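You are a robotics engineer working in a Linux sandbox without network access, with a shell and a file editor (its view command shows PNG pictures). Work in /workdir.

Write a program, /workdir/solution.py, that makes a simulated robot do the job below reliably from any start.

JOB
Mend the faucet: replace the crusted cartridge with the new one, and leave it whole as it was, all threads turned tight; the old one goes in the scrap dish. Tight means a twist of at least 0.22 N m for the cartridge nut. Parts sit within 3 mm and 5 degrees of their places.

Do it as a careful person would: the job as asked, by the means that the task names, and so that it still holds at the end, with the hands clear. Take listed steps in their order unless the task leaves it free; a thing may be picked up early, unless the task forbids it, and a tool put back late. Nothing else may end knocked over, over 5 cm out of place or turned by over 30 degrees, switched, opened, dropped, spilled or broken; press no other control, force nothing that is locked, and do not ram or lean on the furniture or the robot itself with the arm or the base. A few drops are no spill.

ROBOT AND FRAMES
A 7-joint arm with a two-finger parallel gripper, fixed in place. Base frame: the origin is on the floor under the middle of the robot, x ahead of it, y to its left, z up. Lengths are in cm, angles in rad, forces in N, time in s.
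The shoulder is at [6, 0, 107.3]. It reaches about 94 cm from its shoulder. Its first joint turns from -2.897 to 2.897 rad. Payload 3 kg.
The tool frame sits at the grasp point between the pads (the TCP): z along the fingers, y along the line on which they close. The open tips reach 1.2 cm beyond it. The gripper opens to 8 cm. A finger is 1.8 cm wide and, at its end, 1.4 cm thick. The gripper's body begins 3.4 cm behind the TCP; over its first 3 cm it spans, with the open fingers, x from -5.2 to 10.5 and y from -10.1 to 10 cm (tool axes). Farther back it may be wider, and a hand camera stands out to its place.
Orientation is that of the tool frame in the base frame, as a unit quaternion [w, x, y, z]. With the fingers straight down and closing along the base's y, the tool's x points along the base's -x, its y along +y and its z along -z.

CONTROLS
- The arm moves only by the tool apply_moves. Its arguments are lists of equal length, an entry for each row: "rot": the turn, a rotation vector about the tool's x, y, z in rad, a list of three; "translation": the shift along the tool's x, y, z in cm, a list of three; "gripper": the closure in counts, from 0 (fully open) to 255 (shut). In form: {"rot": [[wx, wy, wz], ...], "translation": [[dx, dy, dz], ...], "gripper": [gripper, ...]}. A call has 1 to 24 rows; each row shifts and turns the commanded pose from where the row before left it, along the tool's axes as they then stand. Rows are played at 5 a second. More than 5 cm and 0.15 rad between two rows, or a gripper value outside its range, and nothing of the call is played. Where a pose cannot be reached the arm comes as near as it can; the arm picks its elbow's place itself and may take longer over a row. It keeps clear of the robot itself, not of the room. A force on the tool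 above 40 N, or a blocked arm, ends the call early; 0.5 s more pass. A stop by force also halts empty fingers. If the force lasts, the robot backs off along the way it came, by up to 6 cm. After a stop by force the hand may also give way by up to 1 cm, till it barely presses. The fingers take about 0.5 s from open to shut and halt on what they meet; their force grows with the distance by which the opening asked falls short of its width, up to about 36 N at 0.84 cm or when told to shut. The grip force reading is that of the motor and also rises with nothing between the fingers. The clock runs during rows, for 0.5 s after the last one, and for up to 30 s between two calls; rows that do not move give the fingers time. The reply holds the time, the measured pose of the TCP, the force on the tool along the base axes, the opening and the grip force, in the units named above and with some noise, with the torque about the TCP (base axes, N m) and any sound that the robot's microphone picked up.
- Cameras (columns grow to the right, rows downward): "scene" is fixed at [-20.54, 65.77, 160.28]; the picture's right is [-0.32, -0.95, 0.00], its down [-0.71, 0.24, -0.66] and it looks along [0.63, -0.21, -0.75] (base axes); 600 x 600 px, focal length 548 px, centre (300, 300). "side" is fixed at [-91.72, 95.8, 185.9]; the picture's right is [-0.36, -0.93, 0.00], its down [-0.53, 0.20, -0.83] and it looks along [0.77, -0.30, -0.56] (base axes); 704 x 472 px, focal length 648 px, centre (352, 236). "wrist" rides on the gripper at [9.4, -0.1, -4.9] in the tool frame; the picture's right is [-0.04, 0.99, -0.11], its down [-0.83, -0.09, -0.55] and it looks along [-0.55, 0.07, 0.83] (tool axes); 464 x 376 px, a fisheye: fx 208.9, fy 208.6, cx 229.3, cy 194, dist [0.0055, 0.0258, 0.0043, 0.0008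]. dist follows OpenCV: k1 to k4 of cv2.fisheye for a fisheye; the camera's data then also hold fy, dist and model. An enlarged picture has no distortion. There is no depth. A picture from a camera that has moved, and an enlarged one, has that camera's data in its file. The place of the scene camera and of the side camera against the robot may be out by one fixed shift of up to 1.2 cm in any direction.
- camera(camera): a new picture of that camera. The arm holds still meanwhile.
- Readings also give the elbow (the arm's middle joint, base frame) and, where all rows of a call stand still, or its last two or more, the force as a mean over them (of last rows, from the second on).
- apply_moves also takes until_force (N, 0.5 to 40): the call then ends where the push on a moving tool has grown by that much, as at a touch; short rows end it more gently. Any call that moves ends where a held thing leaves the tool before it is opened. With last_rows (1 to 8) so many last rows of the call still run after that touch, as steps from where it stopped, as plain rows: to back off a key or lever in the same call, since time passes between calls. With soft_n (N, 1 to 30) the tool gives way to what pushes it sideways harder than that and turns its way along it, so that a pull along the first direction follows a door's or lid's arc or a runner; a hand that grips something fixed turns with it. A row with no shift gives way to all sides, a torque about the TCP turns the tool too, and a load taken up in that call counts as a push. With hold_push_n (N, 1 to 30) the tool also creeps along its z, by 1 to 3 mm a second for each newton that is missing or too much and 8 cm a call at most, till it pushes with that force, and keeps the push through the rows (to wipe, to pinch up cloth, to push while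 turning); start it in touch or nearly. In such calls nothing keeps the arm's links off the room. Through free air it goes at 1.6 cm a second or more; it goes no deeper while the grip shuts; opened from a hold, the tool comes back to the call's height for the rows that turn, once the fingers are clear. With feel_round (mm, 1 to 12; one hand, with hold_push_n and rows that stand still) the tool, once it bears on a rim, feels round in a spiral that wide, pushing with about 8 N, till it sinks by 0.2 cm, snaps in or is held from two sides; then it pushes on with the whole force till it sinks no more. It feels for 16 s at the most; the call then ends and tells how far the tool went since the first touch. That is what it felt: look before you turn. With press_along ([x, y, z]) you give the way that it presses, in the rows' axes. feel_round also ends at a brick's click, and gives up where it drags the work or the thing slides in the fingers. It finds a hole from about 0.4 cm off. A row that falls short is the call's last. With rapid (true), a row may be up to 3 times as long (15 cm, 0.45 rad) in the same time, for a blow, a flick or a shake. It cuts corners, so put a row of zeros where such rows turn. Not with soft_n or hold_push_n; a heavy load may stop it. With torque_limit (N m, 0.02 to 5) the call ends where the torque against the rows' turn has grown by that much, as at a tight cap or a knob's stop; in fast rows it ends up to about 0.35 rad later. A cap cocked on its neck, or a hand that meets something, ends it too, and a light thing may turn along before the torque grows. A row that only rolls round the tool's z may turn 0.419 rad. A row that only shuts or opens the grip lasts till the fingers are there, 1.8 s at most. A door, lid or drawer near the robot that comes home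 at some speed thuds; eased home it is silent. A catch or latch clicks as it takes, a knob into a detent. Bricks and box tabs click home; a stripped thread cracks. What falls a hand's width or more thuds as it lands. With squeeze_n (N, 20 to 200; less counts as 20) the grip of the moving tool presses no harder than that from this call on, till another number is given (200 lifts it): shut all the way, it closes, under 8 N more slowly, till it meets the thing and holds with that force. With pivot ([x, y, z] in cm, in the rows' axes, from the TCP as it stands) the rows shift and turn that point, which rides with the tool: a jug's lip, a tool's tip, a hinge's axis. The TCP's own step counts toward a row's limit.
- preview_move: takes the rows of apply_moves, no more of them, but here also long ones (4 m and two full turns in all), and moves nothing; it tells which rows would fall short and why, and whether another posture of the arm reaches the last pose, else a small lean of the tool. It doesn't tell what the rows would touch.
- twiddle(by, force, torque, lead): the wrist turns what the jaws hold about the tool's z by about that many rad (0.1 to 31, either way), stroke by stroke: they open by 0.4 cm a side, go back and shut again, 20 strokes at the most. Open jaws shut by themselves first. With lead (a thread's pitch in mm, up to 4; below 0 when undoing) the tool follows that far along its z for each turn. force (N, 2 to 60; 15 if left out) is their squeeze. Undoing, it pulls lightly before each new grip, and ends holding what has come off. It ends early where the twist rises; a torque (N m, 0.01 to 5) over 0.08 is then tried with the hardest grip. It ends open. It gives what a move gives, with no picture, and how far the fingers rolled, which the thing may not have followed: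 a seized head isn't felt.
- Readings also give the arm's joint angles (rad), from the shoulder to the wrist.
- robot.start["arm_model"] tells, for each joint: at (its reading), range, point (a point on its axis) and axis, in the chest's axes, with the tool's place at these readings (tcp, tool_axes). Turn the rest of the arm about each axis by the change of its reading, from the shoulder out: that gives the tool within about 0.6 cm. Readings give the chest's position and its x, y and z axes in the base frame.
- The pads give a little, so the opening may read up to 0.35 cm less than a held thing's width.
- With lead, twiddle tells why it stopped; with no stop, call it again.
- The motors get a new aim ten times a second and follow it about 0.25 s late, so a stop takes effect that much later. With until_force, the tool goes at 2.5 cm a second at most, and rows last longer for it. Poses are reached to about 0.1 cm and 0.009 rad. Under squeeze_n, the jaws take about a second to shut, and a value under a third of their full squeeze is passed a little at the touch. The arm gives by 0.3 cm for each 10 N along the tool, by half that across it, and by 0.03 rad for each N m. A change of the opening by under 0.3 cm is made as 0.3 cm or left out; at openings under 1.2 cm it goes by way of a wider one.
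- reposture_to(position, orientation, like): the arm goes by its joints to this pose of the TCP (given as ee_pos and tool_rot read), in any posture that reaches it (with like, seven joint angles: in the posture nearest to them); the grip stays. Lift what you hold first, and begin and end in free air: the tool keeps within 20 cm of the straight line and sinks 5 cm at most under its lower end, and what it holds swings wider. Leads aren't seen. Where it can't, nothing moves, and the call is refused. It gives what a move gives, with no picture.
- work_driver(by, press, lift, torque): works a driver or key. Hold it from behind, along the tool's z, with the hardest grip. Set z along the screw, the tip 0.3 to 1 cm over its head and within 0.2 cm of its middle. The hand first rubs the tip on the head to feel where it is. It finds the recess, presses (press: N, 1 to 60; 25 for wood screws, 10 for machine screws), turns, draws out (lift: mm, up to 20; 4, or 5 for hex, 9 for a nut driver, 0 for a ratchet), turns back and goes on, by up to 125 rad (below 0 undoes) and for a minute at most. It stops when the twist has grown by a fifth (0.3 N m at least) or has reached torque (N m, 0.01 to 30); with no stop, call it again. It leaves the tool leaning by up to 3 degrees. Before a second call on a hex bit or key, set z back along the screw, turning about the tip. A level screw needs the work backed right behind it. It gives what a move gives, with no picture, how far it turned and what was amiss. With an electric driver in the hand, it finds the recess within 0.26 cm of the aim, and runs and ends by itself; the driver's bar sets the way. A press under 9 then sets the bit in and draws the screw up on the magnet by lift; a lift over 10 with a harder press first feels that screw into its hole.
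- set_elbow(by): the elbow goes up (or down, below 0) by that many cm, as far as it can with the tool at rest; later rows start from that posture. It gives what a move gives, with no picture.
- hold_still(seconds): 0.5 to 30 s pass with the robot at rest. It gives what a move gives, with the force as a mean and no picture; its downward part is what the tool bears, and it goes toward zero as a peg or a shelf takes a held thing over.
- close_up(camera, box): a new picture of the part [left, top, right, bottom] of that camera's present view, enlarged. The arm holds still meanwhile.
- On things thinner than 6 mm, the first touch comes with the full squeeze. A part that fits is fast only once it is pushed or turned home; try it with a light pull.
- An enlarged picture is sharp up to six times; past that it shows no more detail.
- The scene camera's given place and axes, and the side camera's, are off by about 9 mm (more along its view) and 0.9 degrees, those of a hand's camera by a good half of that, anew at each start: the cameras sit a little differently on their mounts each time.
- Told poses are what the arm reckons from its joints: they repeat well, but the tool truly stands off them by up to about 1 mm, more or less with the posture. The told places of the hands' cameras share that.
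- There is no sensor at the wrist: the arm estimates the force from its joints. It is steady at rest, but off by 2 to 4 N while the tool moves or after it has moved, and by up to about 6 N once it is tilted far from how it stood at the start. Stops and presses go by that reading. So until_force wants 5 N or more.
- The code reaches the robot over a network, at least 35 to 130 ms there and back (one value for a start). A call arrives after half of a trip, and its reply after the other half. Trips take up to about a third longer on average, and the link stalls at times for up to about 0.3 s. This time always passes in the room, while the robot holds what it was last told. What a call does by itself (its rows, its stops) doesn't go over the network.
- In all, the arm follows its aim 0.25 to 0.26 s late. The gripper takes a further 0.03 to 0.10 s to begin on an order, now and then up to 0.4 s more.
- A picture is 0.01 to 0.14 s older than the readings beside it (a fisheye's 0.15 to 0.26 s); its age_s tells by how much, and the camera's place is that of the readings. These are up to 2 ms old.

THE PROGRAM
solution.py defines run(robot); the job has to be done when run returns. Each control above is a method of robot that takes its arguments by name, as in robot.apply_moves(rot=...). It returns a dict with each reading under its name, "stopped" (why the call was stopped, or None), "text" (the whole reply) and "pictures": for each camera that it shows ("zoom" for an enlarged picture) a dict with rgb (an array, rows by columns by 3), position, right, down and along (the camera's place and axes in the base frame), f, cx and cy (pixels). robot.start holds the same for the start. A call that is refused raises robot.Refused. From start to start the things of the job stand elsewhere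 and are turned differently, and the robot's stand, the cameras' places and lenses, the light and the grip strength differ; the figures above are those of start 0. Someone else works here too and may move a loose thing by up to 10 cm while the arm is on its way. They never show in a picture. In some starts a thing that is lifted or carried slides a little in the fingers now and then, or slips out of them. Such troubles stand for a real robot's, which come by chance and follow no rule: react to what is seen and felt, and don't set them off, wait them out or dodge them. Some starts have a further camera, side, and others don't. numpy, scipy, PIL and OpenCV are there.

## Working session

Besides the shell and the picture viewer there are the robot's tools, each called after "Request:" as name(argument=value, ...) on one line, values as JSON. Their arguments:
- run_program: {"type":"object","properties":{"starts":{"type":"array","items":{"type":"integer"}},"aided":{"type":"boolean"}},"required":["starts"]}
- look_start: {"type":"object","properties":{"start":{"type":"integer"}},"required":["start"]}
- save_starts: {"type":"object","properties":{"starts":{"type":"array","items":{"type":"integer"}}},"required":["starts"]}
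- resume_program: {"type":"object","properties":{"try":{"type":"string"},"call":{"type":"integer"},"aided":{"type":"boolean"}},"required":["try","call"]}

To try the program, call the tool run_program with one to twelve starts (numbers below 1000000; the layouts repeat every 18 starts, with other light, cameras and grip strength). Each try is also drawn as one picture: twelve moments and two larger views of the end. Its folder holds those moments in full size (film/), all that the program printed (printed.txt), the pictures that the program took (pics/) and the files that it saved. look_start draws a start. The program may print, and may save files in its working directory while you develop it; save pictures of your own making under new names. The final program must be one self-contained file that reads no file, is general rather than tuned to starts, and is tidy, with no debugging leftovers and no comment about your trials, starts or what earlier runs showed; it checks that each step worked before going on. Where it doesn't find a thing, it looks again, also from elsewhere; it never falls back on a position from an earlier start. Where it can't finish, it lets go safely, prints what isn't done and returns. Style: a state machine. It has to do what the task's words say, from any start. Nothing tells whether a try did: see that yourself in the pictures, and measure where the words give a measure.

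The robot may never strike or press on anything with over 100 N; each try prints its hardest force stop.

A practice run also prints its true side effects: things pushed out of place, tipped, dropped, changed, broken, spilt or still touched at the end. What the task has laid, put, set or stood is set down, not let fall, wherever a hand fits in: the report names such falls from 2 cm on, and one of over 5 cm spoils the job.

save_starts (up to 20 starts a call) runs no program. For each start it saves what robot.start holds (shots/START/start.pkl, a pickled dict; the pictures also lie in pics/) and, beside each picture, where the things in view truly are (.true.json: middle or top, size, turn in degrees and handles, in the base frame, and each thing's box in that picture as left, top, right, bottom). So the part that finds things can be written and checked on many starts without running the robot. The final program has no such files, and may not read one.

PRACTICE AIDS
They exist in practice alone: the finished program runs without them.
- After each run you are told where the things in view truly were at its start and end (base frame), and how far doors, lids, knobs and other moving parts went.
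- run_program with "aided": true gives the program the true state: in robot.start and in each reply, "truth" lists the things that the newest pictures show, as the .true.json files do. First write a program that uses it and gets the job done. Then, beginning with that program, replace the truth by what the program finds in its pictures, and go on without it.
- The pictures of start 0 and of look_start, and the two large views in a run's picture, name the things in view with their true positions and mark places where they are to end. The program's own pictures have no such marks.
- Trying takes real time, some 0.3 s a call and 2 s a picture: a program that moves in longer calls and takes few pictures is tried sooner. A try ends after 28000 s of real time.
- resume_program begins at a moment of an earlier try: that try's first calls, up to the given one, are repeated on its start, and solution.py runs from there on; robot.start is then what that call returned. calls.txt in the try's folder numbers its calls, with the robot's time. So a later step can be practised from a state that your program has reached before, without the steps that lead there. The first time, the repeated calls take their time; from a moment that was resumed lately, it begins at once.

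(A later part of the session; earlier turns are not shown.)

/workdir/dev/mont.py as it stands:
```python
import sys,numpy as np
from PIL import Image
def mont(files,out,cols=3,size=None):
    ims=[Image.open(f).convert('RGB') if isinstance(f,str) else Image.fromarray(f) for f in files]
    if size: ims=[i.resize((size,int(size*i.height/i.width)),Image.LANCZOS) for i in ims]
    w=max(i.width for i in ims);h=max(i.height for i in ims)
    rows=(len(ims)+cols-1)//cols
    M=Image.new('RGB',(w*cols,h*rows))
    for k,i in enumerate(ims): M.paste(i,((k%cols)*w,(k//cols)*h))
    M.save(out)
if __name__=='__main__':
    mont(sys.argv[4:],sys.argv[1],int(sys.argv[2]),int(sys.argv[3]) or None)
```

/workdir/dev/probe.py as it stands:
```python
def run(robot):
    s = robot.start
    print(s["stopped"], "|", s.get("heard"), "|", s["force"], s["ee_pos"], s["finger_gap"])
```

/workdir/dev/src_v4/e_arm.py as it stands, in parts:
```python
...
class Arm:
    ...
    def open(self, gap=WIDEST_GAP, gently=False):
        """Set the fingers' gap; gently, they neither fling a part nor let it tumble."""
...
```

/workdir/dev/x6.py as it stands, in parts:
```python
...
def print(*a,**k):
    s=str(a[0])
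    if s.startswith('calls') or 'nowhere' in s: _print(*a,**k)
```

View /tmp/m235.png

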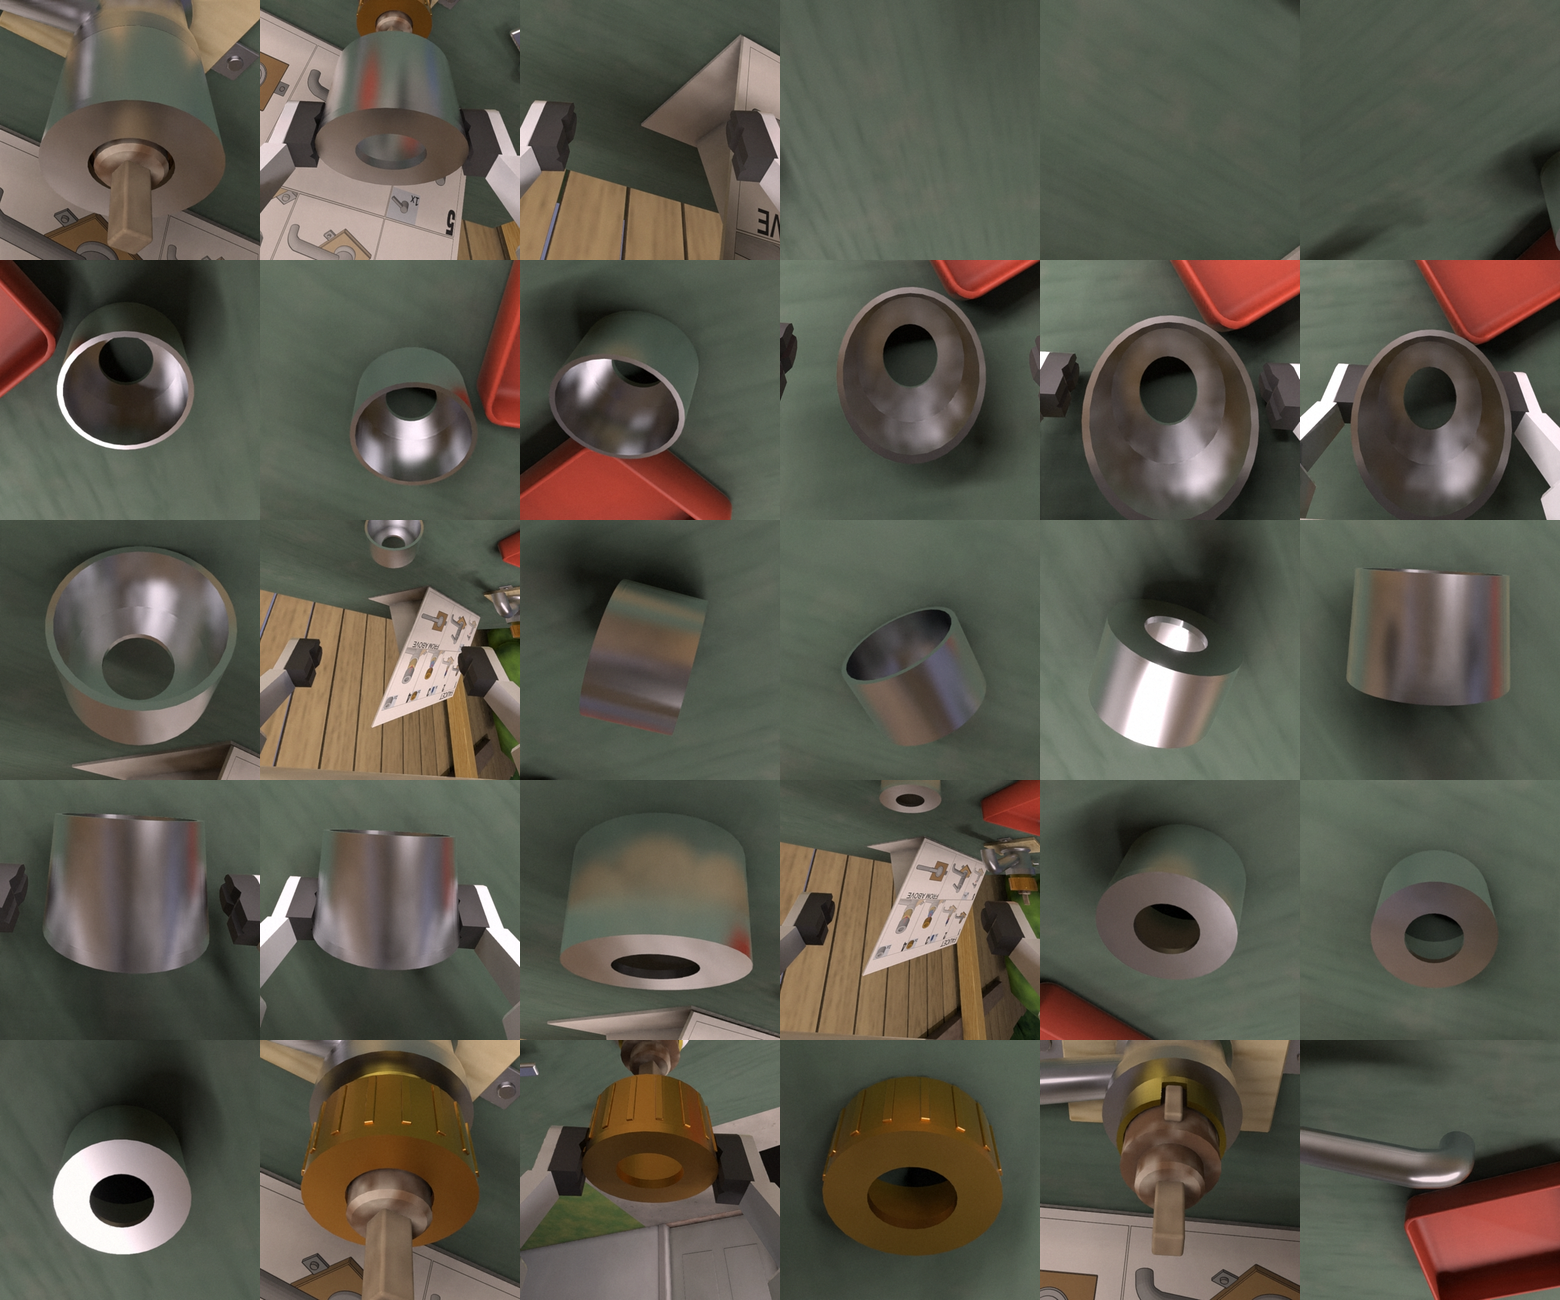

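View /workdir/runs/074_start235/film.png

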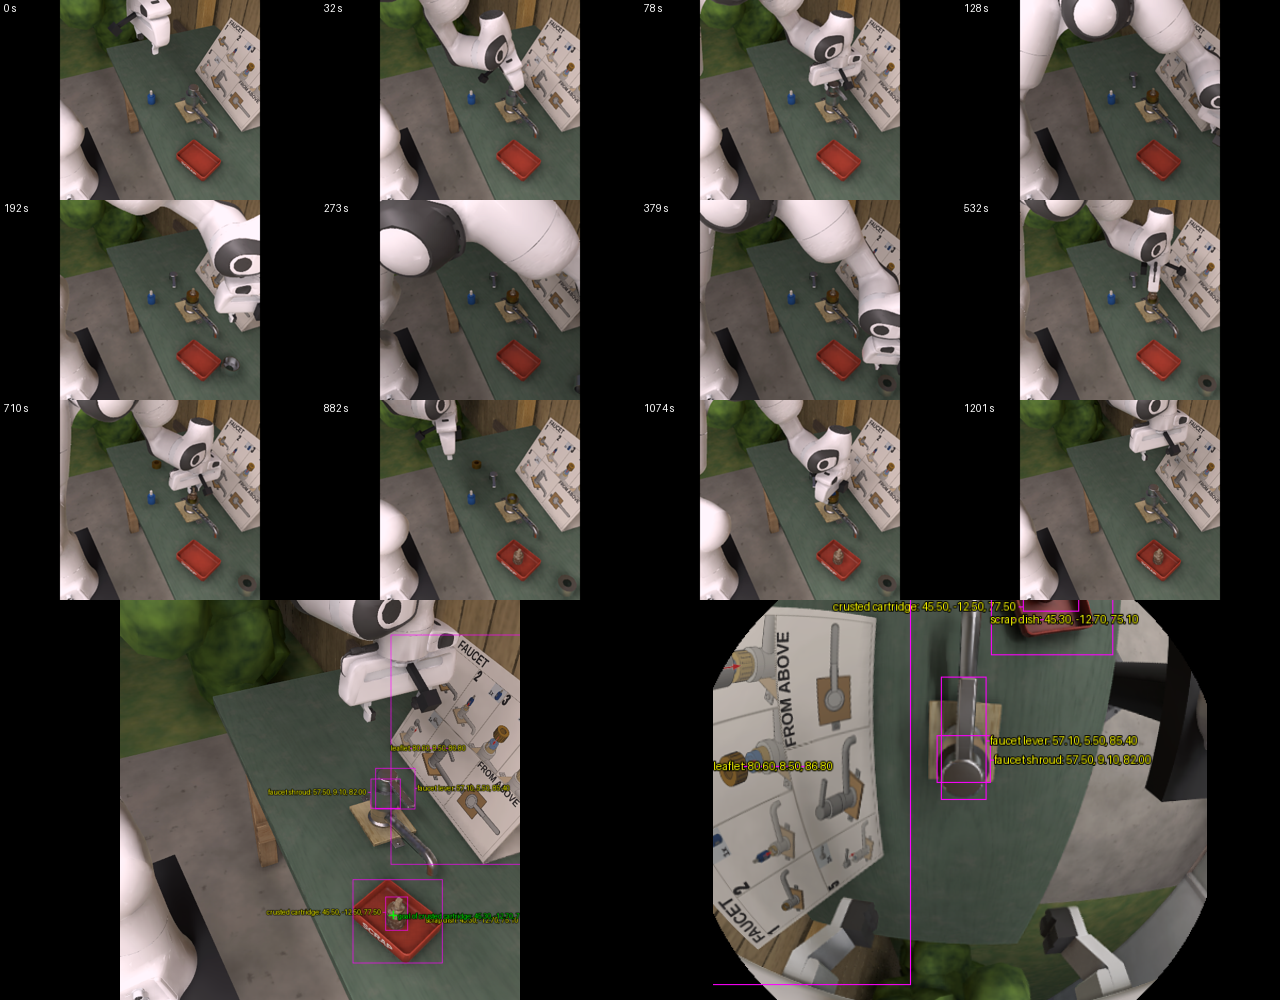

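Request:
run_program(starts=[237,238,239,240,241,242,243,244,245,246,247,248])

```text
start 237: the program ran to its end; ended at 627 s after 332 calls; force stops 0; side effects: none; picture: runs/075_start237/film.png
truly, at the start (base frame, cm): new cartridge middle [18.2, 78.4, 77.6], turned -160.0 degrees; faucet shroud middle [30.4, 71.5, 82.4], turned -41.0 degrees; faucet lever middle [33.0, 69.2, 85.6], turned -41.0 degrees; faucet scrap top [46.6, 47.6, 74.8], turned -25.0 degrees; scrap dish middle [46.6, 47.6, 75.8], turned -25.0 degrees
truly, at the end (base frame, cm): new cartridge middle [30.3, 71.5, 82.9], turned -41.0 degrees; faucet shroud middle [30.4, 71.5, 82.4], turned -41.0 degrees; faucet lever middle [33.0, 69.2, 85.6], turned -41.0 degrees; crusted cartridge middle [46.7, 47.5, 78.0], turned 10.0 degrees; faucet scrap top [46.6, 47.6, 74.8], turned -25.0 degrees; leaflet middle [60.5, 86.7, 88.2], turned -56.0 degrees; scrap dish middle [46.6, 47.6, 75.8], turned -25.0 degrees
The lever is set aside.
The shroud is set aside.
The cartridge nut is set aside.
The crusted cartridge is put in the scrap dish.
The new cartridge is fitted.
The cartridge nut is fitted.
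The shroud is fitted.
The lever is fitted.
The faucet is mended.

start 238: the program ran to its end; ended at 716 s after 362 calls; force stops 2, the hardest at 40 N; side effects: none; picture: runs/075_start238/film.png
truly, at the start (base frame, cm): new cartridge middle [9.5, 64.8, 76.5], turned 90.0 degrees; faucet shroud middle [20.8, 52.5, 81.3], turned -36.0 degrees; faucet lever middle [23.6, 50.5, 84.5], turned -36.0 degrees; faucet scrap top [33.2, 29.5, 73.7], turned -47.0 degrees; scrap dish middle [33.2, 29.5, 74.7], turned -47.0 degrees
truly, at the end (base frame, cm): new cartridge middle [20.7, 52.4, 81.8], turned -37.0 degrees; faucet shroud middle [20.8, 52.5, 81.3], turned -38.0 degrees; faucet lever middle [23.6, 50.5, 84.5], turned -35.0 degrees; crusted cartridge middle [33.2, 29.5, 76.9], turned 10.0 degrees; faucet scrap top [33.2, 29.5, 73.7], turned -47.0 degrees; leaflet middle [41.5, 63.3, 86.6], turned -19.0 degrees; scrap dish middle [33.2, 29.5, 74.7], turned -47.0 degrees
The lever is set aside.
The shroud is set aside.
The cartridge nut is set aside.
The crusted cartridge is put in the scrap dish.
The new cartridge is fitted.
The cartridge nut is fitted.
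The shroud is fitted.
The lever is fitted.
The faucet is mended.

start 239: the program ran to its end; ended at 902 s after 462 calls; force stops 0; side effects: none; picture: runs/075_start239/film.png
truly, at the start (base frame, cm): new cartridge middle [14.8, 79.1, 77.9], turned -84.0 degrees; faucet shroud middle [37.1, 64.0, 82.8], turned -51.0 degrees; faucet lever middle [39.4, 61.2, 86.1], turned -51.0 degrees; faucet scrap top [50.2, 39.8, 74.9], turned 0.0 degrees
truly, at the end (base frame, cm): new cartridge middle [37.0, 63.9, 83.3], turned -51.0 degrees; faucet shroud middle [37.1, 64.0, 82.8], turned -50.0 degrees; faucet lever middle [39.4, 61.2, 86.1], turned -50.0 degrees; crusted cartridge middle [50.1, 39.7, 78.3], turned -10.0 degrees; faucet scrap top [50.2, 39.8, 74.9], turned 0.0 degrees; leaflet middle [61.6, 67.5, 88.6], turned -44.0 degrees; scrap dish middle [50.2, 39.8, 76.0], turned 0.0 degrees
park (lever): it slipped out of the fingers
release (lever): it is not where it was
The lever is set aside.
The shroud is set aside.
The cartridge nut is set aside.
The crusted cartridge is put in the scrap dish.
The new cartridge is fitted.
The cartridge nut is fitted.
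The shroud is fitted.
The lever is fitted.
The faucet is mended.

start 240: the program ran to its end; ended at 731 s after 372 calls; force stops 0; side effects: none; picture: runs/075_start240/film.png
truly, at the start (base frame, cm): new cartridge middle [14.6, 71.7, 77.5], turned 7.0 degrees; faucet shroud middle [26.6, 61.0, 82.4], turned -37.0 degrees; faucet lever middle [29.4, 58.8, 85.7], turned -37.0 degrees; faucet scrap top [39.8, 35.2, 74.6], turned -49.0 degrees
truly, at the end (base frame, cm): new cartridge middle [26.5, 60.9, 82.9], turned -37.0 degrees; faucet shroud middle [26.6, 61.0, 82.4], turned -38.0 degrees; faucet lever middle [29.5, 58.9, 85.7], turned -37.0 degrees; crusted cartridge middle [39.8, 35.2, 77.9], turned 10.0 degrees; faucet scrap top [39.8, 35.2, 74.6], turned -49.0 degrees; leaflet middle [41.5, 77.3, 87.3], turned -39.0 degrees; scrap dish middle [39.8, 35.2, 75.7], turned -49.0 degrees
The lever is set aside.
The shroud is set aside.
The cartridge nut is set aside.
The crusted cartridge is put in the scrap dish.
The new cartridge is fitted.
The cartridge nut is fitted.
approach (shroud): it is not where it was
The shroud is fitted.
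The lever is fitted.
The faucet is mended.

start 241: the program ran to its end; ended at 695 s after 345 calls; force stops 0; side effects: none; picture: runs/075_start241/film.png
truly, at the start (base frame, cm): new cartridge middle [10.5, 51.1, 76.6], turned 115.0 degrees; faucet shroud middle [26.0, 54.0, 81.4], turned -49.0 degrees; faucet lever middle [28.3, 51.4, 84.6], turned -49.0 degrees; faucet scrap top [45.2, 33.5, 73.8], turned -93.0 degrees
truly, at the end (base frame, cm): new cartridge middle [25.9, 53.9, 81.9], turned -49.0 degrees; faucet shroud middle [26.0, 54.0, 81.4], turned -49.0 degrees; faucet lever middle [28.2, 51.4, 84.6], turned -49.0 degrees; crusted cartridge middle [45.3, 33.6, 77.0], turned -10.0 degrees; faucet scrap top [45.2, 33.5, 73.8], turned -93.0 degrees; leaflet middle [38.1, 76.4, 86.4], turned -55.0 degrees; scrap dish middle [45.2, 33.5, 74.9], turned -93.0 degrees
The lever is set aside.
The shroud is set aside.
The cartridge nut is set aside.
The crusted cartridge is put in the scrap dish.
The new cartridge is fitted.
The cartridge nut is fitted.
The shroud is fitted.
The lever is fitted.
The faucet is mended.

start 242: the program ran to its end; ended at 494 s after 250 calls; force stops 0; side effects: faucet lever on the floor; picture: runs/075_start242/film.png
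truly, at the start (base frame, cm): new cartridge middle [5.2, 69.3, 76.4], turned 158.0 degrees; faucet shroud middle [37.3, 60.7, 81.1], turned -2.0 degrees; faucet lever middle [40.8, 60.6, 84.4], turned -2.0 degrees; faucet scrap top [63.6, 49.1, 73.6], turned 4.0 degrees
truly, at the end (base frame, cm): new cartridge middle [5.2, 69.3, 76.4], turned 158.0 degrees; faucet shroud middle [37.3, 60.7, 81.1], turned -2.0 degrees; faucet lever middle [65.5, 8.3, 0.7], turned -4.0 degrees; crusted cartridge middle [37.3, 60.6, 81.7], turned -2.0 degrees; faucet scrap top [63.6, 49.1, 73.6], turned 4.0 degrees; leaflet middle [40.5, 81.0, 86.7], turned -1.0 degrees
park (lever): it slipped out of the fingers
The lever is nowhere to be seen.
Not done: the lever is not set aside.
Not done: the shroud is not set aside.
Not done: the cartridge nut is not set aside.
Not done: the crusted cartridge is not put in the scrap dish.
Not done: the new cartridge is not fitted.
Not done: the cartridge nut is not fitted.
Not done: the shroud is not fitted.
Not done: the lever is not fitted.

start 243: the program ran to its end; ended at 684 s after 355 calls; force stops 0; side effects: none; picture: runs/075_start243/film.png
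truly, at the start (base frame, cm): new cartridge middle [24.9, 79.1, 77.5], turned -1.0 degrees; faucet shroud middle [34.7, 62.3, 82.5], turned -41.0 degrees; faucet lever middle [37.4, 59.9, 85.8], turned -41.0 degrees; faucet scrap top [63.8, 50.0, 74.5], turned -72.0 degrees
truly, at the end (base frame, cm): new cartridge middle [34.6, 62.1, 83.0], turned -40.0 degrees; faucet shroud middle [34.7, 62.3, 82.5], turned -47.0 degrees; faucet lever middle [37.4, 59.9, 85.8], turned -41.0 degrees; crusted cartridge middle [64.0, 50.2, 77.9], turned -10.0 degrees; faucet scrap top [63.8, 50.0, 74.5], turned -72.0 degrees; leaflet middle [48.9, 91.2, 88.1], turned -37.0 degrees; scrap dish middle [63.8, 50.0, 75.6], turned -72.0 degrees
The lever is set aside.
The shroud is set aside.
The cartridge nut is set aside.
The crusted cartridge is put in the scrap dish.
The new cartridge is fitted.
The cartridge nut is fitted.
The shroud is fitted.
The lever is fitted.
The faucet is mended.

start 244: the program ran to its end; ended at 947 s after 507 calls; force stops 0; side effects: none; picture: runs/075_start244/film.png
truly, at the start (base frame, cm): new cartridge middle [34.4, 43.1, 76.3], turned -30.0 degrees; faucet shroud middle [38.5, 50.8, 81.0], turned -49.0 degrees; faucet lever middle [40.7, 48.2, 84.2], turned -49.0 degrees; faucet scrap top [55.0, 17.7, 73.5], turned -30.0 degrees; scrap dish middle [55.0, 17.7, 74.6], turned -30.0 degrees
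truly, at the end (base frame, cm): new cartridge middle [38.4, 50.8, 81.6], turned -49.0 degrees; faucet shroud middle [38.5, 50.8, 81.0], turned -164.0 degrees; faucet lever middle [40.7, 48.2, 84.2], turned -50.0 degrees; crusted cartridge middle [54.9, 17.7, 76.7], turned -30.0 degrees; faucet scrap top [55.0, 17.7, 73.5], turned -30.0 degrees; leaflet middle [63.9, 73.8, 86.3], turned -54.0 degrees
The lever is set aside.
The shroud is set aside.
The cartridge nut is set aside.
The crusted cartridge is put in the scrap dish.
The new cartridge is fitted.
The cartridge nut is fitted.
insert (shroud): it slipped out of the fingers
park (shroud): it slipped out of the fingers
release (shroud): it is not where it was
seek (shroud): the fingers didn't close on it
The shroud is fitted.
The lever is fitted.
The faucet is mended.

start 245: the program ran to its end; ended at 810 s after 418 calls; force stops 0; side effects: none; picture: runs/075_start245/film.png
truly, at the start (base frame, cm): new cartridge middle [44.5, 75.4, 78.0], turned 2.0 degrees; faucet shroud middle [61.6, 36.8, 82.7], turned -76.0 degrees; faucet lever middle [62.4, 33.4, 85.9], turned -76.0 degrees; faucet scrap top [57.8, 6.1, 75.3], turned -57.0 degrees; scrap dish middle [57.8, 6.1, 76.4], turned -57.0 degrees
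truly, at the end (base frame, cm): new cartridge middle [61.5, 36.7, 83.2], turned -75.0 degrees; faucet shroud middle [61.6, 36.8, 82.7], turned -75.0 degrees; faucet lever middle [62.4, 33.4, 85.9], turned -76.0 degrees; crusted cartridge middle [57.7, 5.8, 78.4], turned -30.0 degrees; faucet scrap top [57.8, 6.1, 75.3], turned -57.0 degrees; leaflet middle [98.0, 39.6, 87.4], turned -72.0 degrees; scrap dish middle [57.8, 6.1, 76.4], turned -57.0 degrees
park (lever): it slipped out of the fingers
The lever is set aside.
The shroud is set aside.
The cartridge nut is set aside.
The crusted cartridge is put in the scrap dish.
The new cartridge is fitted.
The cartridge nut is fitted.
The shroud is fitted.
The lever is fitted.
The faucet is mended.

start 246: the program ran to its end; ended at 655 s after 326 calls; force stops 0; side effects: none; picture: runs/075_start246/film.png
truly, at the start (base frame, cm): new cartridge middle [9.1, 58.3, 78.1], turned 6.0 degrees; faucet shroud middle [34.1, 54.3, 82.9], turned -45.0 degrees; faucet lever middle [36.6, 51.8, 86.2], turned -45.0 degrees; faucet scrap top [57.4, 32.4, 75.2], turned -59.0 degrees; leaflet middle [47.9, 73.8, 88.4], turned -58.0 degrees
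truly, at the end (base frame, cm): new cartridge middle [34.0, 54.2, 83.4], turned -47.0 degrees; faucet shroud middle [34.1, 54.3, 82.9], turned -45.0 degrees; faucet lever middle [36.5, 51.7, 86.2], turned -47.0 degrees; crusted cartridge middle [57.3, 32.5, 78.5], turned -10.0 degrees; faucet scrap top [57.4, 32.4, 75.2], turned -59.0 degrees; leaflet middle [47.9, 73.8, 88.4], turned -58.0 degrees; scrap dish middle [57.4, 32.4, 76.3], turned -59.0 degrees
The lever is set aside.
The shroud is set aside.
The cartridge nut is set aside.
The crusted cartridge is put in the scrap dish.
The new cartridge is fitted.
The cartridge nut is fitted.
The shroud is fitted.
The lever is fitted.
The faucet is mended.

start 247: the program ran to its end; ended at 661 s after 334 calls; force stops 0; side effects: none; picture: runs/075_start247/film.png
truly, at the start (base frame, cm): new cartridge middle [4.2, 51.7, 77.0], turned 100.0 degrees; faucet shroud middle [16.6, 59.7, 81.9], turned -32.0 degrees; faucet lever middle [19.6, 57.8, 85.2], turned -32.0 degrees; faucet scrap top [26.9, 39.5, 74.2], turned -46.0 degrees
truly, at the end (base frame, cm): new cartridge middle [16.5, 59.5, 82.4], turned -31.0 degrees; faucet shroud middle [16.6, 59.7, 81.9], turned -36.0 degrees; faucet lever middle [19.6, 57.8, 85.2], turned -32.0 degrees; crusted cartridge middle [26.9, 39.8, 77.4], turned 30.0 degrees; faucet scrap top [26.9, 39.5, 74.2], turned -46.0 degrees; leaflet middle [34.8, 71.9, 87.4], turned -26.0 degrees; scrap dish middle [26.9, 39.5, 75.2], turned -46.0 degrees
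survey (faucet): the arm met something on its way
survey (faucet): the arm met something on its way
The lever is set aside.
The shroud is set aside.
The cartridge nut is set aside.
The crusted cartridge is put in the scrap dish.
The new cartridge is fitted.
The cartridge nut is fitted.
The shroud is fitted.
The lever is fitted.
The faucet is mended.

start 248: the program ran to its end; ended at 741 s after 387 calls; force stops 0; side effects: none; picture: runs/075_start248/film.png
truly, at the start (base frame, cm): new cartridge middle [59.1, 72.5, 77.4], turned -70.0 degrees; faucet shroud middle [58.1, 33.6, 82.2], turned -82.0 degrees; faucet lever middle [58.6, 30.0, 85.6], turned -82.0 degrees; faucet scrap top [57.1, 7.2, 74.4], turned -106.0 degrees; scrap dish middle [57.1, 7.2, 75.5], turned -106.0 degrees
truly, at the end (base frame, cm): new cartridge middle [58.0, 33.6, 82.8], turned -81.0 degrees; faucet shroud middle [58.1, 33.6, 82.2], turned -82.0 degrees; faucet lever middle [58.7, 30.0, 85.6], turned -81.0 degrees; crusted cartridge middle [57.1, 7.1, 77.7], turned -30.0 degrees; faucet scrap top [57.1, 7.2, 74.4], turned -106.0 degrees; leaflet middle [85.5, 45.3, 87.6], turned -69.0 degrees; scrap dish middle [57.1, 7.2, 75.5], turned -106.0 degrees
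The lever is set aside.
The shroud is set aside.
The cartridge nut is set aside.
The crusted cartridge is put in the scrap dish.
The new cartridge is fitted.
The cartridge nut is fitted.
The shroud is fitted.
The lever is fitted.
The faucet is mended.
```

View /workdir/runs/075_start242/film.png

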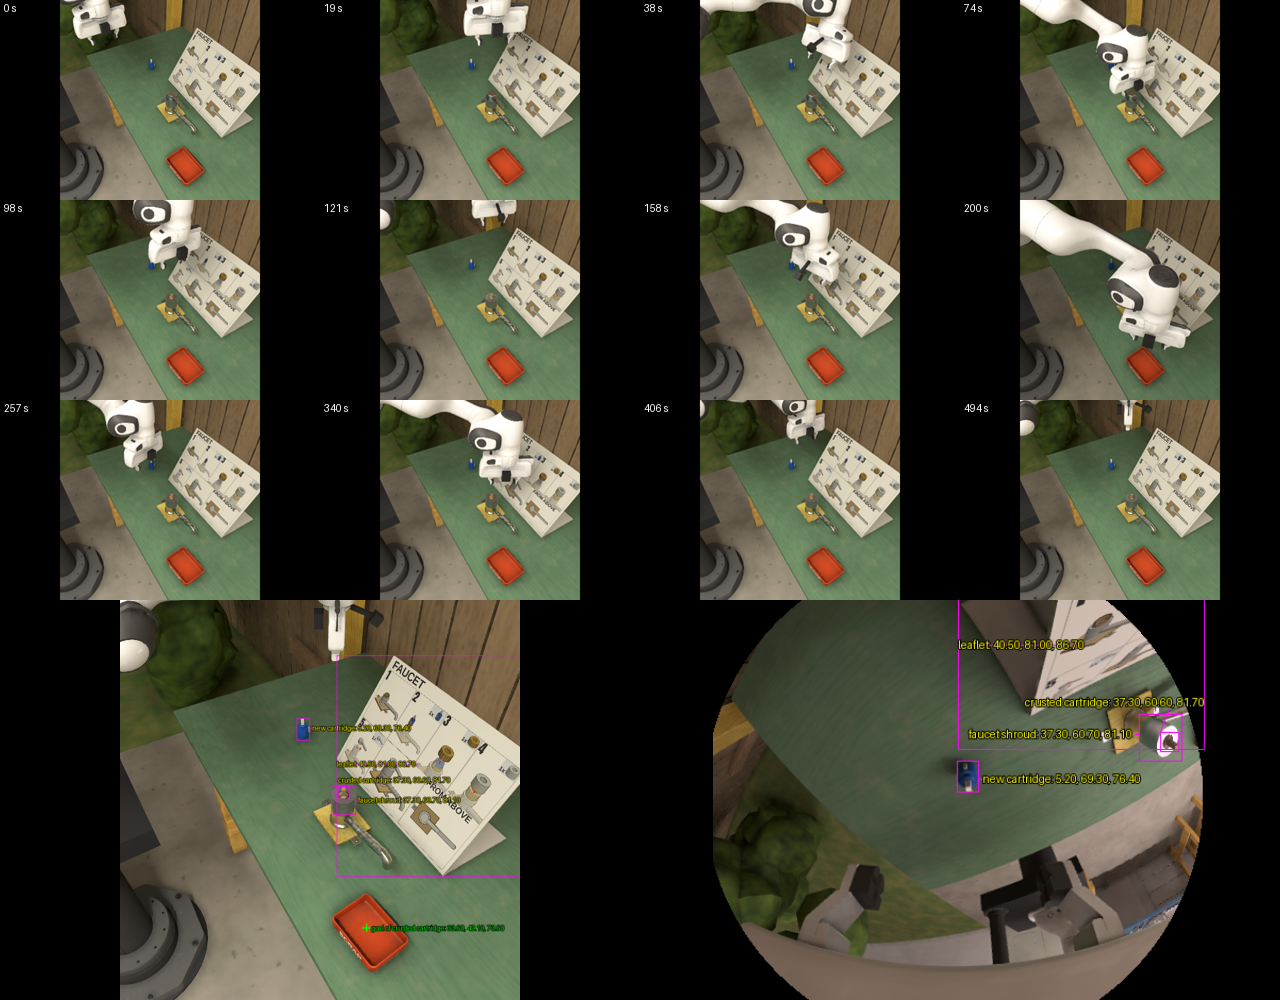

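View /workdir/runs/075_start247/film.png

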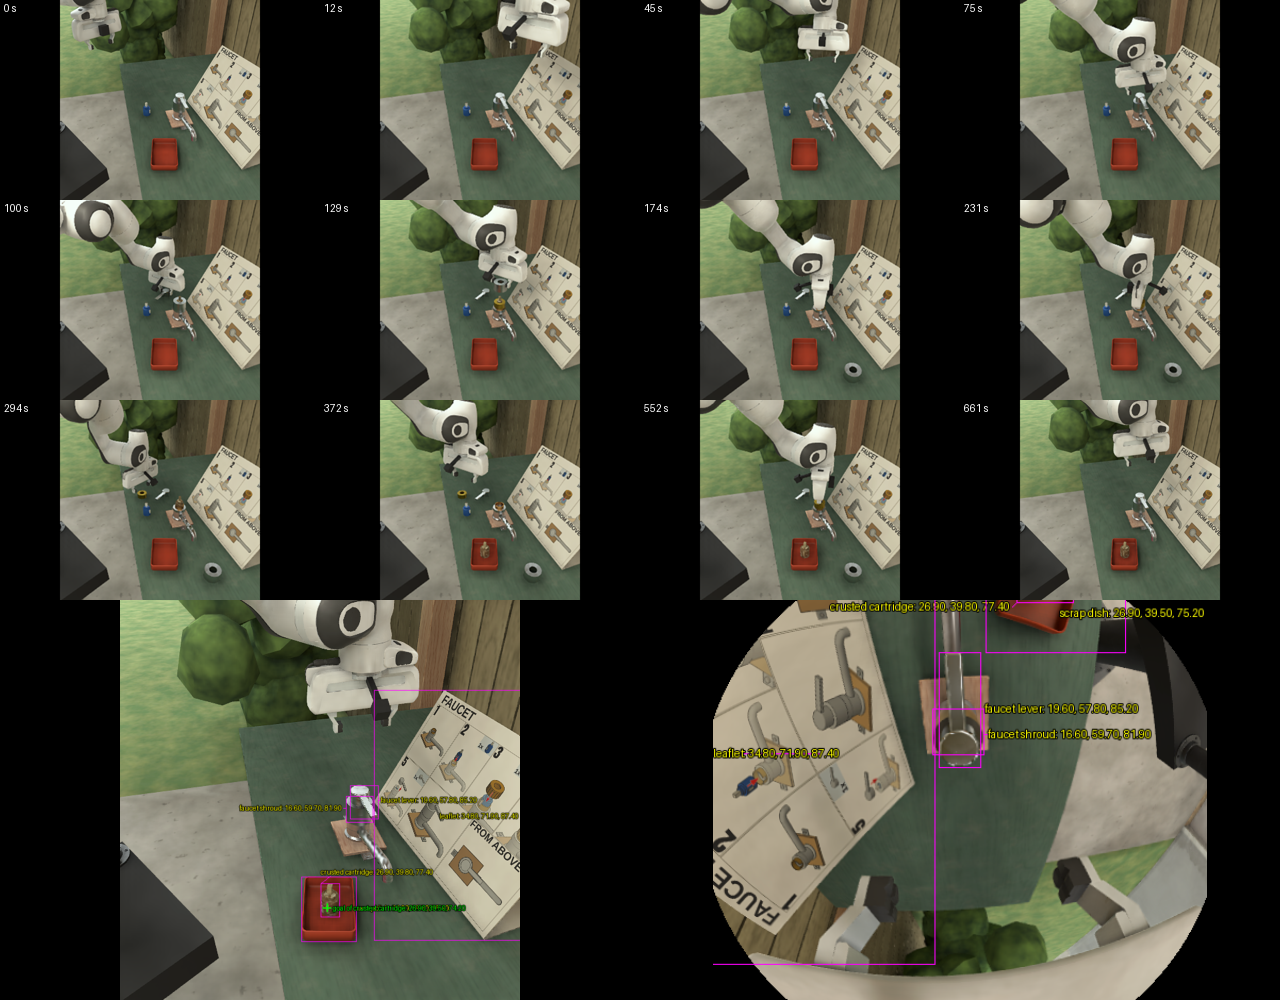

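```bash
cd /workdir && for r in 075_start242 075_start247; do echo == $r; head -75 runs/$r/calls.txt | awk '{printf "%s:%s:%s ", $1, $2, substr($4,1,2)}' | fold -w 200; echo; ls runs/$r/pics | grep png | head -24 | tr '\n' ' '; echo; done
```

```text
== 075_start242
1:0.1:ca 2:2.5:ap 3:5.2:ap 4:6.3:ho 5:6.4:ca 6:7.8:ap 7:9.0:ho 8:9.1:ca 9:10.5:ap 10:11.6:ho 11:11.7:ca 12:19.2:ap 13:22.6:ap 14:23.7:ho 15:23.8:cl 16:26.5:ap 17:28.4:ap 18:31.4:ap 19:32.5:ho 20:32.6:
cl 21:34.1:ap 22:36.9:ap 23:37.7:ap 24:38.8:ho 25:39.0:cl 26:42.2:ap 27:44.1:ap 28:45.2:ho 29:45.3:cl 30:48.0:ap 31:51.8:ap 32:52.9:ho 33:53.0:cl 34:67.2:ap 35:69.6:ap 36:70.8:ap 37:72.0:ho 38:72.1:cl
 39:73.6:ap 40:75.6:ap 41:76.4:ap 42:78.2:ap 43:79.7:ap 44:82.5:ap 45:83.7:ap 46:84.8:ho 47:84.9:cl 48:87.1:ap 49:88.9:ap 50:90.9:ap 51:92.0:ho 52:92.1:cl 53:93.4:ap 54:94.6:ap 55:97.8:ap 56:99.9:ap 5
7:100.8:ap 58:101.9:ho 59:102.0:ca 60:105.3:ap 61:106.9:ap 62:108.0:ho 63:108.1:ca 64:112.9:ap 65:113.7:ap 66:114.8:ho 67:115.0:ca 68:121.0:ap 69:121.8:ap 70:125.2:ap 71:126.3:ho 72:126.4:cl 73:127.4:
ap 74:130.0:ap 75:130.8:ap 
000_scene.png 000_side.png 000_wrist.png 001_scene.png 006_wrist.png 009_wrist.png 013_wrist.png 018_zoom.png 025_zoom.png 031_zoom.png 036_zoom.png 041_zoom.png 047_zoom.png 059_zoom.png 065_zoom.png 073_wrist.png 078_wrist.png 083_wrist.png 089_zoom.png 095_zoom.png 100_zoom.png 106_zoom.png 112_zoom.png 116_zoom.png 
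== 075_start247
1:0.1:ca 2:2.0:ap 3:2.8:ap 4:2.8:ca 5:5.3:ap 6:6.1:ap 7:6.1:ca 8:8.5:ap 9:11.9:ap 10:12.9:ho 11:13.0:ca 12:14.4:ap 13:15.4:ho 14:15.5:ca 15:16.9:ap 16:17.9:ho 17:18.0:ca 18:26.5:ap 19:27.3:ap 20:30.8:
ap 21:31.9:ho 22:32.0:cl 23:34.6:ap 24:36.2:ap 25:39.1:ap 26:40.2:ho 27:40.3:cl 28:41.7:ap 29:44.6:ap 30:45.5:ap 31:46.5:ho 32:46.6:cl 33:49.4:ap 34:51.3:ap 35:52.4:ho 36:52.4:cl 37:55.1:ap 38:58.8:ap
 39:59.8:ho 40:59.9:cl 41:69.4:ap 42:73.3:ap 43:74.0:ap 44:75.1:ho 45:75.2:cl 46:76.6:ap 47:78.8:ap 48:80.3:ap 49:81.9:ap 50:84.6:ap 51:85.9:ap 52:87.0:ho 53:87.0:cl 54:88.7:ap 55:91.5:ap 56:92.3:ap 5
7:93.4:ho 58:93.5:ca 59:96.5:ap 60:100.2:ap 61:102.4:ap 62:103.8:ap 63:104.7:ap 64:106.3:ap 65:107.4:ho 66:107.4:cl 67:109.6:ap 68:111.5:ap 69:113.7:ap 70:114.8:ho 71:114.8:cl 72:115.9:ap 73:117.9:ap 
74:119.4:ap 75:120.8:ap 
000_scene.png 000_side.png 000_wrist.png 001_scene.png 004_side.png 008_scene.png 013_wrist.png 016_wrist.png 020_wrist.png 027_zoom.png 033_zoom.png 039_zoom.png 044_zoom.png 049_zoom.png 056_zoom.png 066_zoom.png 072_wrist.png 082_zoom.png 088_zoom.png 097_zoom.png 103_wrist.png 112_zoom.png 118_zoom.png 174_zoom.png 
```

```bash
cd /workdir && cat > solution.py <<'E'
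def run(robot):
    s = robot.start
    print(s["text"])
    robot.camera(camera="scene"); robot.camera(camera="wrist")
E
python3 dev/mont.py /tmp/m242.png 3 420 runs/075_start242/pics/{047,059,065}_zoom.png
```

```text
(no output)
```

Request:
resume_program(try="075_start247", call=2)

```text
start 247: the program ran to its end; ended at 2 s after 2 calls; force stops 0; side effects: none; picture: runs/076_start247/film.png
truly, at the start (base frame, cm): new cartridge middle [4.2, 51.7, 77.0], turned 100.0 degrees; faucet shroud middle [16.6, 59.7, 81.9], turned -32.0 degrees; faucet lever middle [19.6, 57.8, 85.2], turned -32.0 degrees; faucet scrap top [26.9, 39.5, 74.2], turned -46.0 degrees
truly, at the end (base frame, cm): new cartridge middle [4.2, 51.7, 77.0], turned 100.0 degrees; faucet shroud middle [16.6, 59.7, 81.9], turned -32.0 degrees; faucet lever middle [19.6, 57.8, 85.2], turned -32.0 degrees; faucet scrap top [26.9, 39.5, 74.2], turned -46.0 degrees
time_s: 2.0
ee_pos: [-14.43, 44.88, 104.7]
tool_rot: [0.0, 0.001, 1.0, -0.001]
force: [-0.3, 0.1, -0.4]
moment: [0.05, -0.06, 0.04]
finger_gap: 7.99
grasp_force: 0.1
joint angles: [1.503, -0.152, 0.482, 2.288, 0.084, 0.99, 1.936]
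elbow: [2.31, 2.7, 139.59]
joints allow a turn about the tool's z of: [0.0, -5.585]
chest position: [-0.01, 0.01, 107.31]
chest axes: [[1.0, 0.0, 0.0], [0.0, 1.0, 0.0], [0.0, 0.0, 1.0]]
stops so far: 1
stopped in row 1: the arm was blocked (arm near the robot's body); the commanded pose is now the measured one
```

Request:
resume_program(try="075_start247", call=5)

```text
start 247: the program ran to its end; ended at 5 s after 2 calls; force stops 0; side effects: none; picture: runs/077_start247/film.png
truly, at the start (base frame, cm): new cartridge middle [4.2, 51.7, 77.0], turned 100.0 degrees; faucet shroud middle [16.6, 59.7, 81.9], turned -32.0 degrees; faucet lever middle [19.6, 57.8, 85.2], turned -32.0 degrees; faucet scrap top [26.9, 39.5, 74.2], turned -46.0 degrees
truly, at the end (base frame, cm): new cartridge middle [4.2, 51.7, 77.0], turned 100.0 degrees; faucet shroud middle [16.6, 59.7, 81.9], turned -32.0 degrees; faucet lever middle [19.6, 57.8, 85.2], turned -32.0 degrees; faucet scrap top [26.9, 39.5, 74.2], turned -46.0 degrees
time_s: 5.3
ee_pos: [-14.46, 44.89, 106.61]
tool_rot: [0.0, 0.001, 1.0, 0.0]
force: [0.4, -0.2, 0.9]
moment: [0.08, 0.08, -0.13]
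finger_gap: 7.99
grasp_force: 0.1
joint angles: [1.581, -0.169, 0.401, 2.26, 0.077, 1.037, 1.941]
elbow: [2.81, 2.1, 139.69]
joints allow a turn about the tool's z of: [0.0, -5.585]
chest position: [-0.02, 0.02, 107.31]
chest axes: [[1.0, 0.0, 0.0001], [0.0, 1.0, -0.0001], [-0.0001, 0.0001, 1.0]]
stops so far: 2
stopped in row 3: the arm was blocked (arm near the robot's body); the commanded pose is now the measured one
```

Request:
resume_program(try="075_start242", call=46)

```text
start 242: the program ran to its end; ended at 85 s after 2 calls; force stops 0; side effects: faucet lever is still touched; picture: runs/078_start242/film.png
truly, at the start (base frame, cm): new cartridge middle [5.2, 69.3, 76.4], turned 158.0 degrees; faucet shroud middle [37.3, 60.7, 81.1], turned -2.0 degrees; faucet lever middle [40.8, 60.6, 84.4], turned -2.0 degrees; faucet scrap top [63.6, 49.1, 73.6], turned 4.0 degrees
truly, at the end (base frame, cm): new cartridge middle [5.2, 69.3, 76.4], turned 158.0 degrees; faucet shroud middle [37.3, 60.7, 81.1], turned -2.0 degrees; faucet lever middle [40.9, 60.6, 87.2], turned -2.0 degrees; crusted cartridge middle [37.3, 60.6, 81.7], turned -2.0 degrees; faucet scrap top [63.6, 49.1, 73.6], turned 4.0 degrees; leaflet middle [40.5, 81.0, 86.7], turned -1.0 degrees; scrap dish middle [63.6, 49.1, 74.6], turned 4.0 degrees
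time_s: 84.8
ee_pos: [37.43, 60.71, 88.1]
tool_rot: [0.002, 0.019, 1.0, -0.004]
force: [0.8, 0.5, -2.2]
mean force: [0.84, 0.49, -2.16]
moment: [0.0, 0.07, 0.04]
finger_gap: 3.9
grasp_force: 28.2
joint angles: [1.379, 0.663, -0.333, 1.651, 0.255, 0.878, 0.983]
elbow: [13.51, 24.59, 127.4]
chest position: [-0.0, -0.0, 107.3]
chest axes: [[1.0, 0.0, 0.0], [0.0, 1.0, 0.0], [0.0, 0.0, 1.0]]
```

Request:
resume_program(try="075_start242", call=48)

```text
start 242: the program ran to its end; ended at 87 s after 2 calls; force stops 0; side effects: faucet lever on the floor; picture: runs/079_start242/film.png
truly, at the start (base frame, cm): new cartridge middle [5.2, 69.3, 76.4], turned 158.0 degrees; faucet shroud middle [37.3, 60.7, 81.1], turned -2.0 degrees; faucet lever middle [40.8, 60.6, 84.4], turned -2.0 degrees; faucet scrap top [63.6, 49.1, 73.6], turned 4.0 degrees
truly, at the end (base frame, cm): new cartridge middle [5.2, 69.3, 76.4], turned 158.0 degrees; faucet shroud middle [37.3, 60.7, 81.1], turned -2.0 degrees; faucet lever middle [40.2, 36.8, 74.6], turned -27.0 degrees; crusted cartridge middle [37.3, 60.6, 81.7], turned -2.0 degrees; faucet scrap top [63.6, 49.1, 73.6], turned 4.0 degrees; leaflet middle [40.5, 81.0, 86.7], turned -1.0 degrees; scrap dish middle [63.6, 49.1, 74.6], turned 4.0 degrees
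time_s: 87.1
ee_pos: [37.44, 60.71, 89.71]
tool_rot: [0.002, 0.019, 1.0, -0.003]
force: [-1.0, 0.2, -0.9]
moment: [0.0, -0.24, -0.05]
finger_gap: 2.3
grasp_force: 0.1
joint angles: [1.381, 0.637, -0.337, 1.648, 0.244, 0.904, 0.99]
elbow: [13.41, 24.1, 128.1]
joints allow a turn about the tool's z of: [1.396, -5.236]
chest position: [-0.0, -0.0, 107.3]
chest axes: [[1.0, 0.0, 0.0], [0.0, 1.0, 0.0], [0.0, 0.0, 1.0]]
stopped in row 2: the held thing left the tool; the commanded pose is now the measured one
```

```bash
cd /workdir && cp solution.py dev/probe.py && cp dev/clean_v5.py solution.py
```

```text
(no output)
```

View /tmp/m242.png

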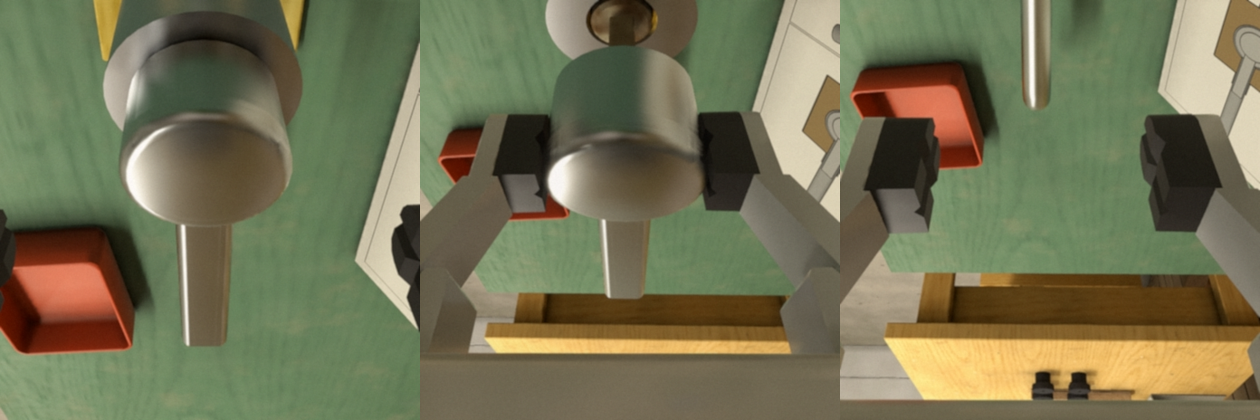

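Request:
save_starts(starts=[247])

```text
shots/247: start.pkl, pics/000_scene.true.json, pics/000_wrist.true.json, pics/000_side.true.json
```

```bash
cd /workdir && python3 - <<'E'
import pickle,glob,numpy as np
s=pickle.load(open('shots/247/start.pkl','rb'))
print(s['text'][:900]); print(s['arm_model']['range'])
for k,p in s['pictures'].items(): print(k,p['position'])
rows=[]
for f in glob.glob('shots/*/start.pkl'):
    s=pickle.load(open(f,'rb')); rows.append((int(f.split('/')[1]),s['ee_pos'],s['joint angles'],s.get("joints allow a turn about the tool's z of")))
rows.sort(key=lambda r:r[1][0])
print(len(rows))
for r in rows[:14]+rows[-3:]: print(r)
E
python3 dev/mont.py /tmp/m247.png 3 500 runs/075_start247/pics/000_{scene,side,wrist}.png
```

```text
time_s: 0.0
ee_pos: [-14.41, 44.88, 104.7]
tool_rot: [0.0, 0.001, 1.0, -0.001]
force: [0.0, 0.1, 0.0]
moment: [0.0, 0.0, 0.0]
finger_gap: 7.99
grasp_force: 0.1
joint angles: [1.503, -0.152, 0.482, 2.288, 0.084, 0.99, 1.936]
elbow: [2.4, 2.7, 139.6]
chest position: [-0.01, 0.01, 107.31]
chest axes: [[1.0, -0.0005, 0.0], [0.0005, 1.0, 0.0], [0.0, 0.0, 1.0]]
[[-2.86234, 2.86234], [-1.72788, 1.72788], [-2.86234, 2.86234], [0.10472, 3.03687], [-2.86234, 2.86234], [-0.57596, 3.12414], [-3.64774, 2.07694]]
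scene [ 62.31   1.81 136.08]
wrist [-22.86  44.53 109.01]
side [ 68.64 -70.84 176.49]
27
(247, [-14.41, 44.88, 104.7], [1.503, -0.152, 0.482, 2.288, 0.084, 0.99, 1.936], None)
(7, [-2.03, 38.93, 113.46], [1.148, -0.592, 0.524, 2.398, 0.297, 1.283, 1.51], None)
(8, [0.77, 44.86, 103.46], [0.869, -0.346, 0.787, 2.431, 0.293, 0.981, 1.457], None)
(5, [7.12, 50.73, 104.74], [1.255, -0.098, 0.288, 2.241, 0.035, 0.995, 1.524], None)
(10, [7.18, 53.5, 110.54], [1.4, -0.063, 0.145, 2.053, 0.01, 1.152, 1.541], None)
(40, [11.47, 41.06, 111.68], [1.314, -0.443, 0.11, 2.402, 0.051, 1.182, 1.395], None)
(50, [12.39, 41.69, 109.39], [1.34, -0.401, 0.072, 2.428, 0.031, 1.115, 1.395], None)
(12, [13.76, 36.04, 110.14], [1.337, -0.583, 0.019, 2.555, 0.012, 1.169, 1.349], None)
(16, [15.67, 53.19, 110.05], [1.375, -0.042, 0.016, 2.042, 0.0, 1.141, 1.391], None)
(6, [17.12, 51.68, 108.73], [1.353, -0.066, 0.007, 2.105, -0.002, 1.107, 1.356], None)
(17, [31.28, 43.63, 104.13], [1.011, -0.094, 0.035, 2.262, 0.003, 0.976, 1.042], None)
(22, [33.49, 25.0, 113.0], [0.869, -0.592, -0.112, 2.484, -0.066, 1.248, 0.796], None)
(15, [33.68, 16.93, 112.31], [0.496, -0.75, 0.044, 2.609, 0.031, 1.283, 0.518], None)
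(32, [35.07, 43.57, 107.69], [0.979, -0.073, 0.003, 2.142, 0.0, 1.075, 0.981], None)
(13, [48.41, 26.69, 106.16], [0.562, -0.127, 0.002, 2.243, 0.0, 1.026, 0.564], None)
(29, [51.01, -5.91, 113.07], [-0.103, -0.325, -0.024, 2.262, -0.009, 1.203, -0.124], None)
(68, [52.4, 7.64, 108.07], [0.155, -0.237, 0.007, 2.309, 0.002, 1.07, 0.162], None)
```

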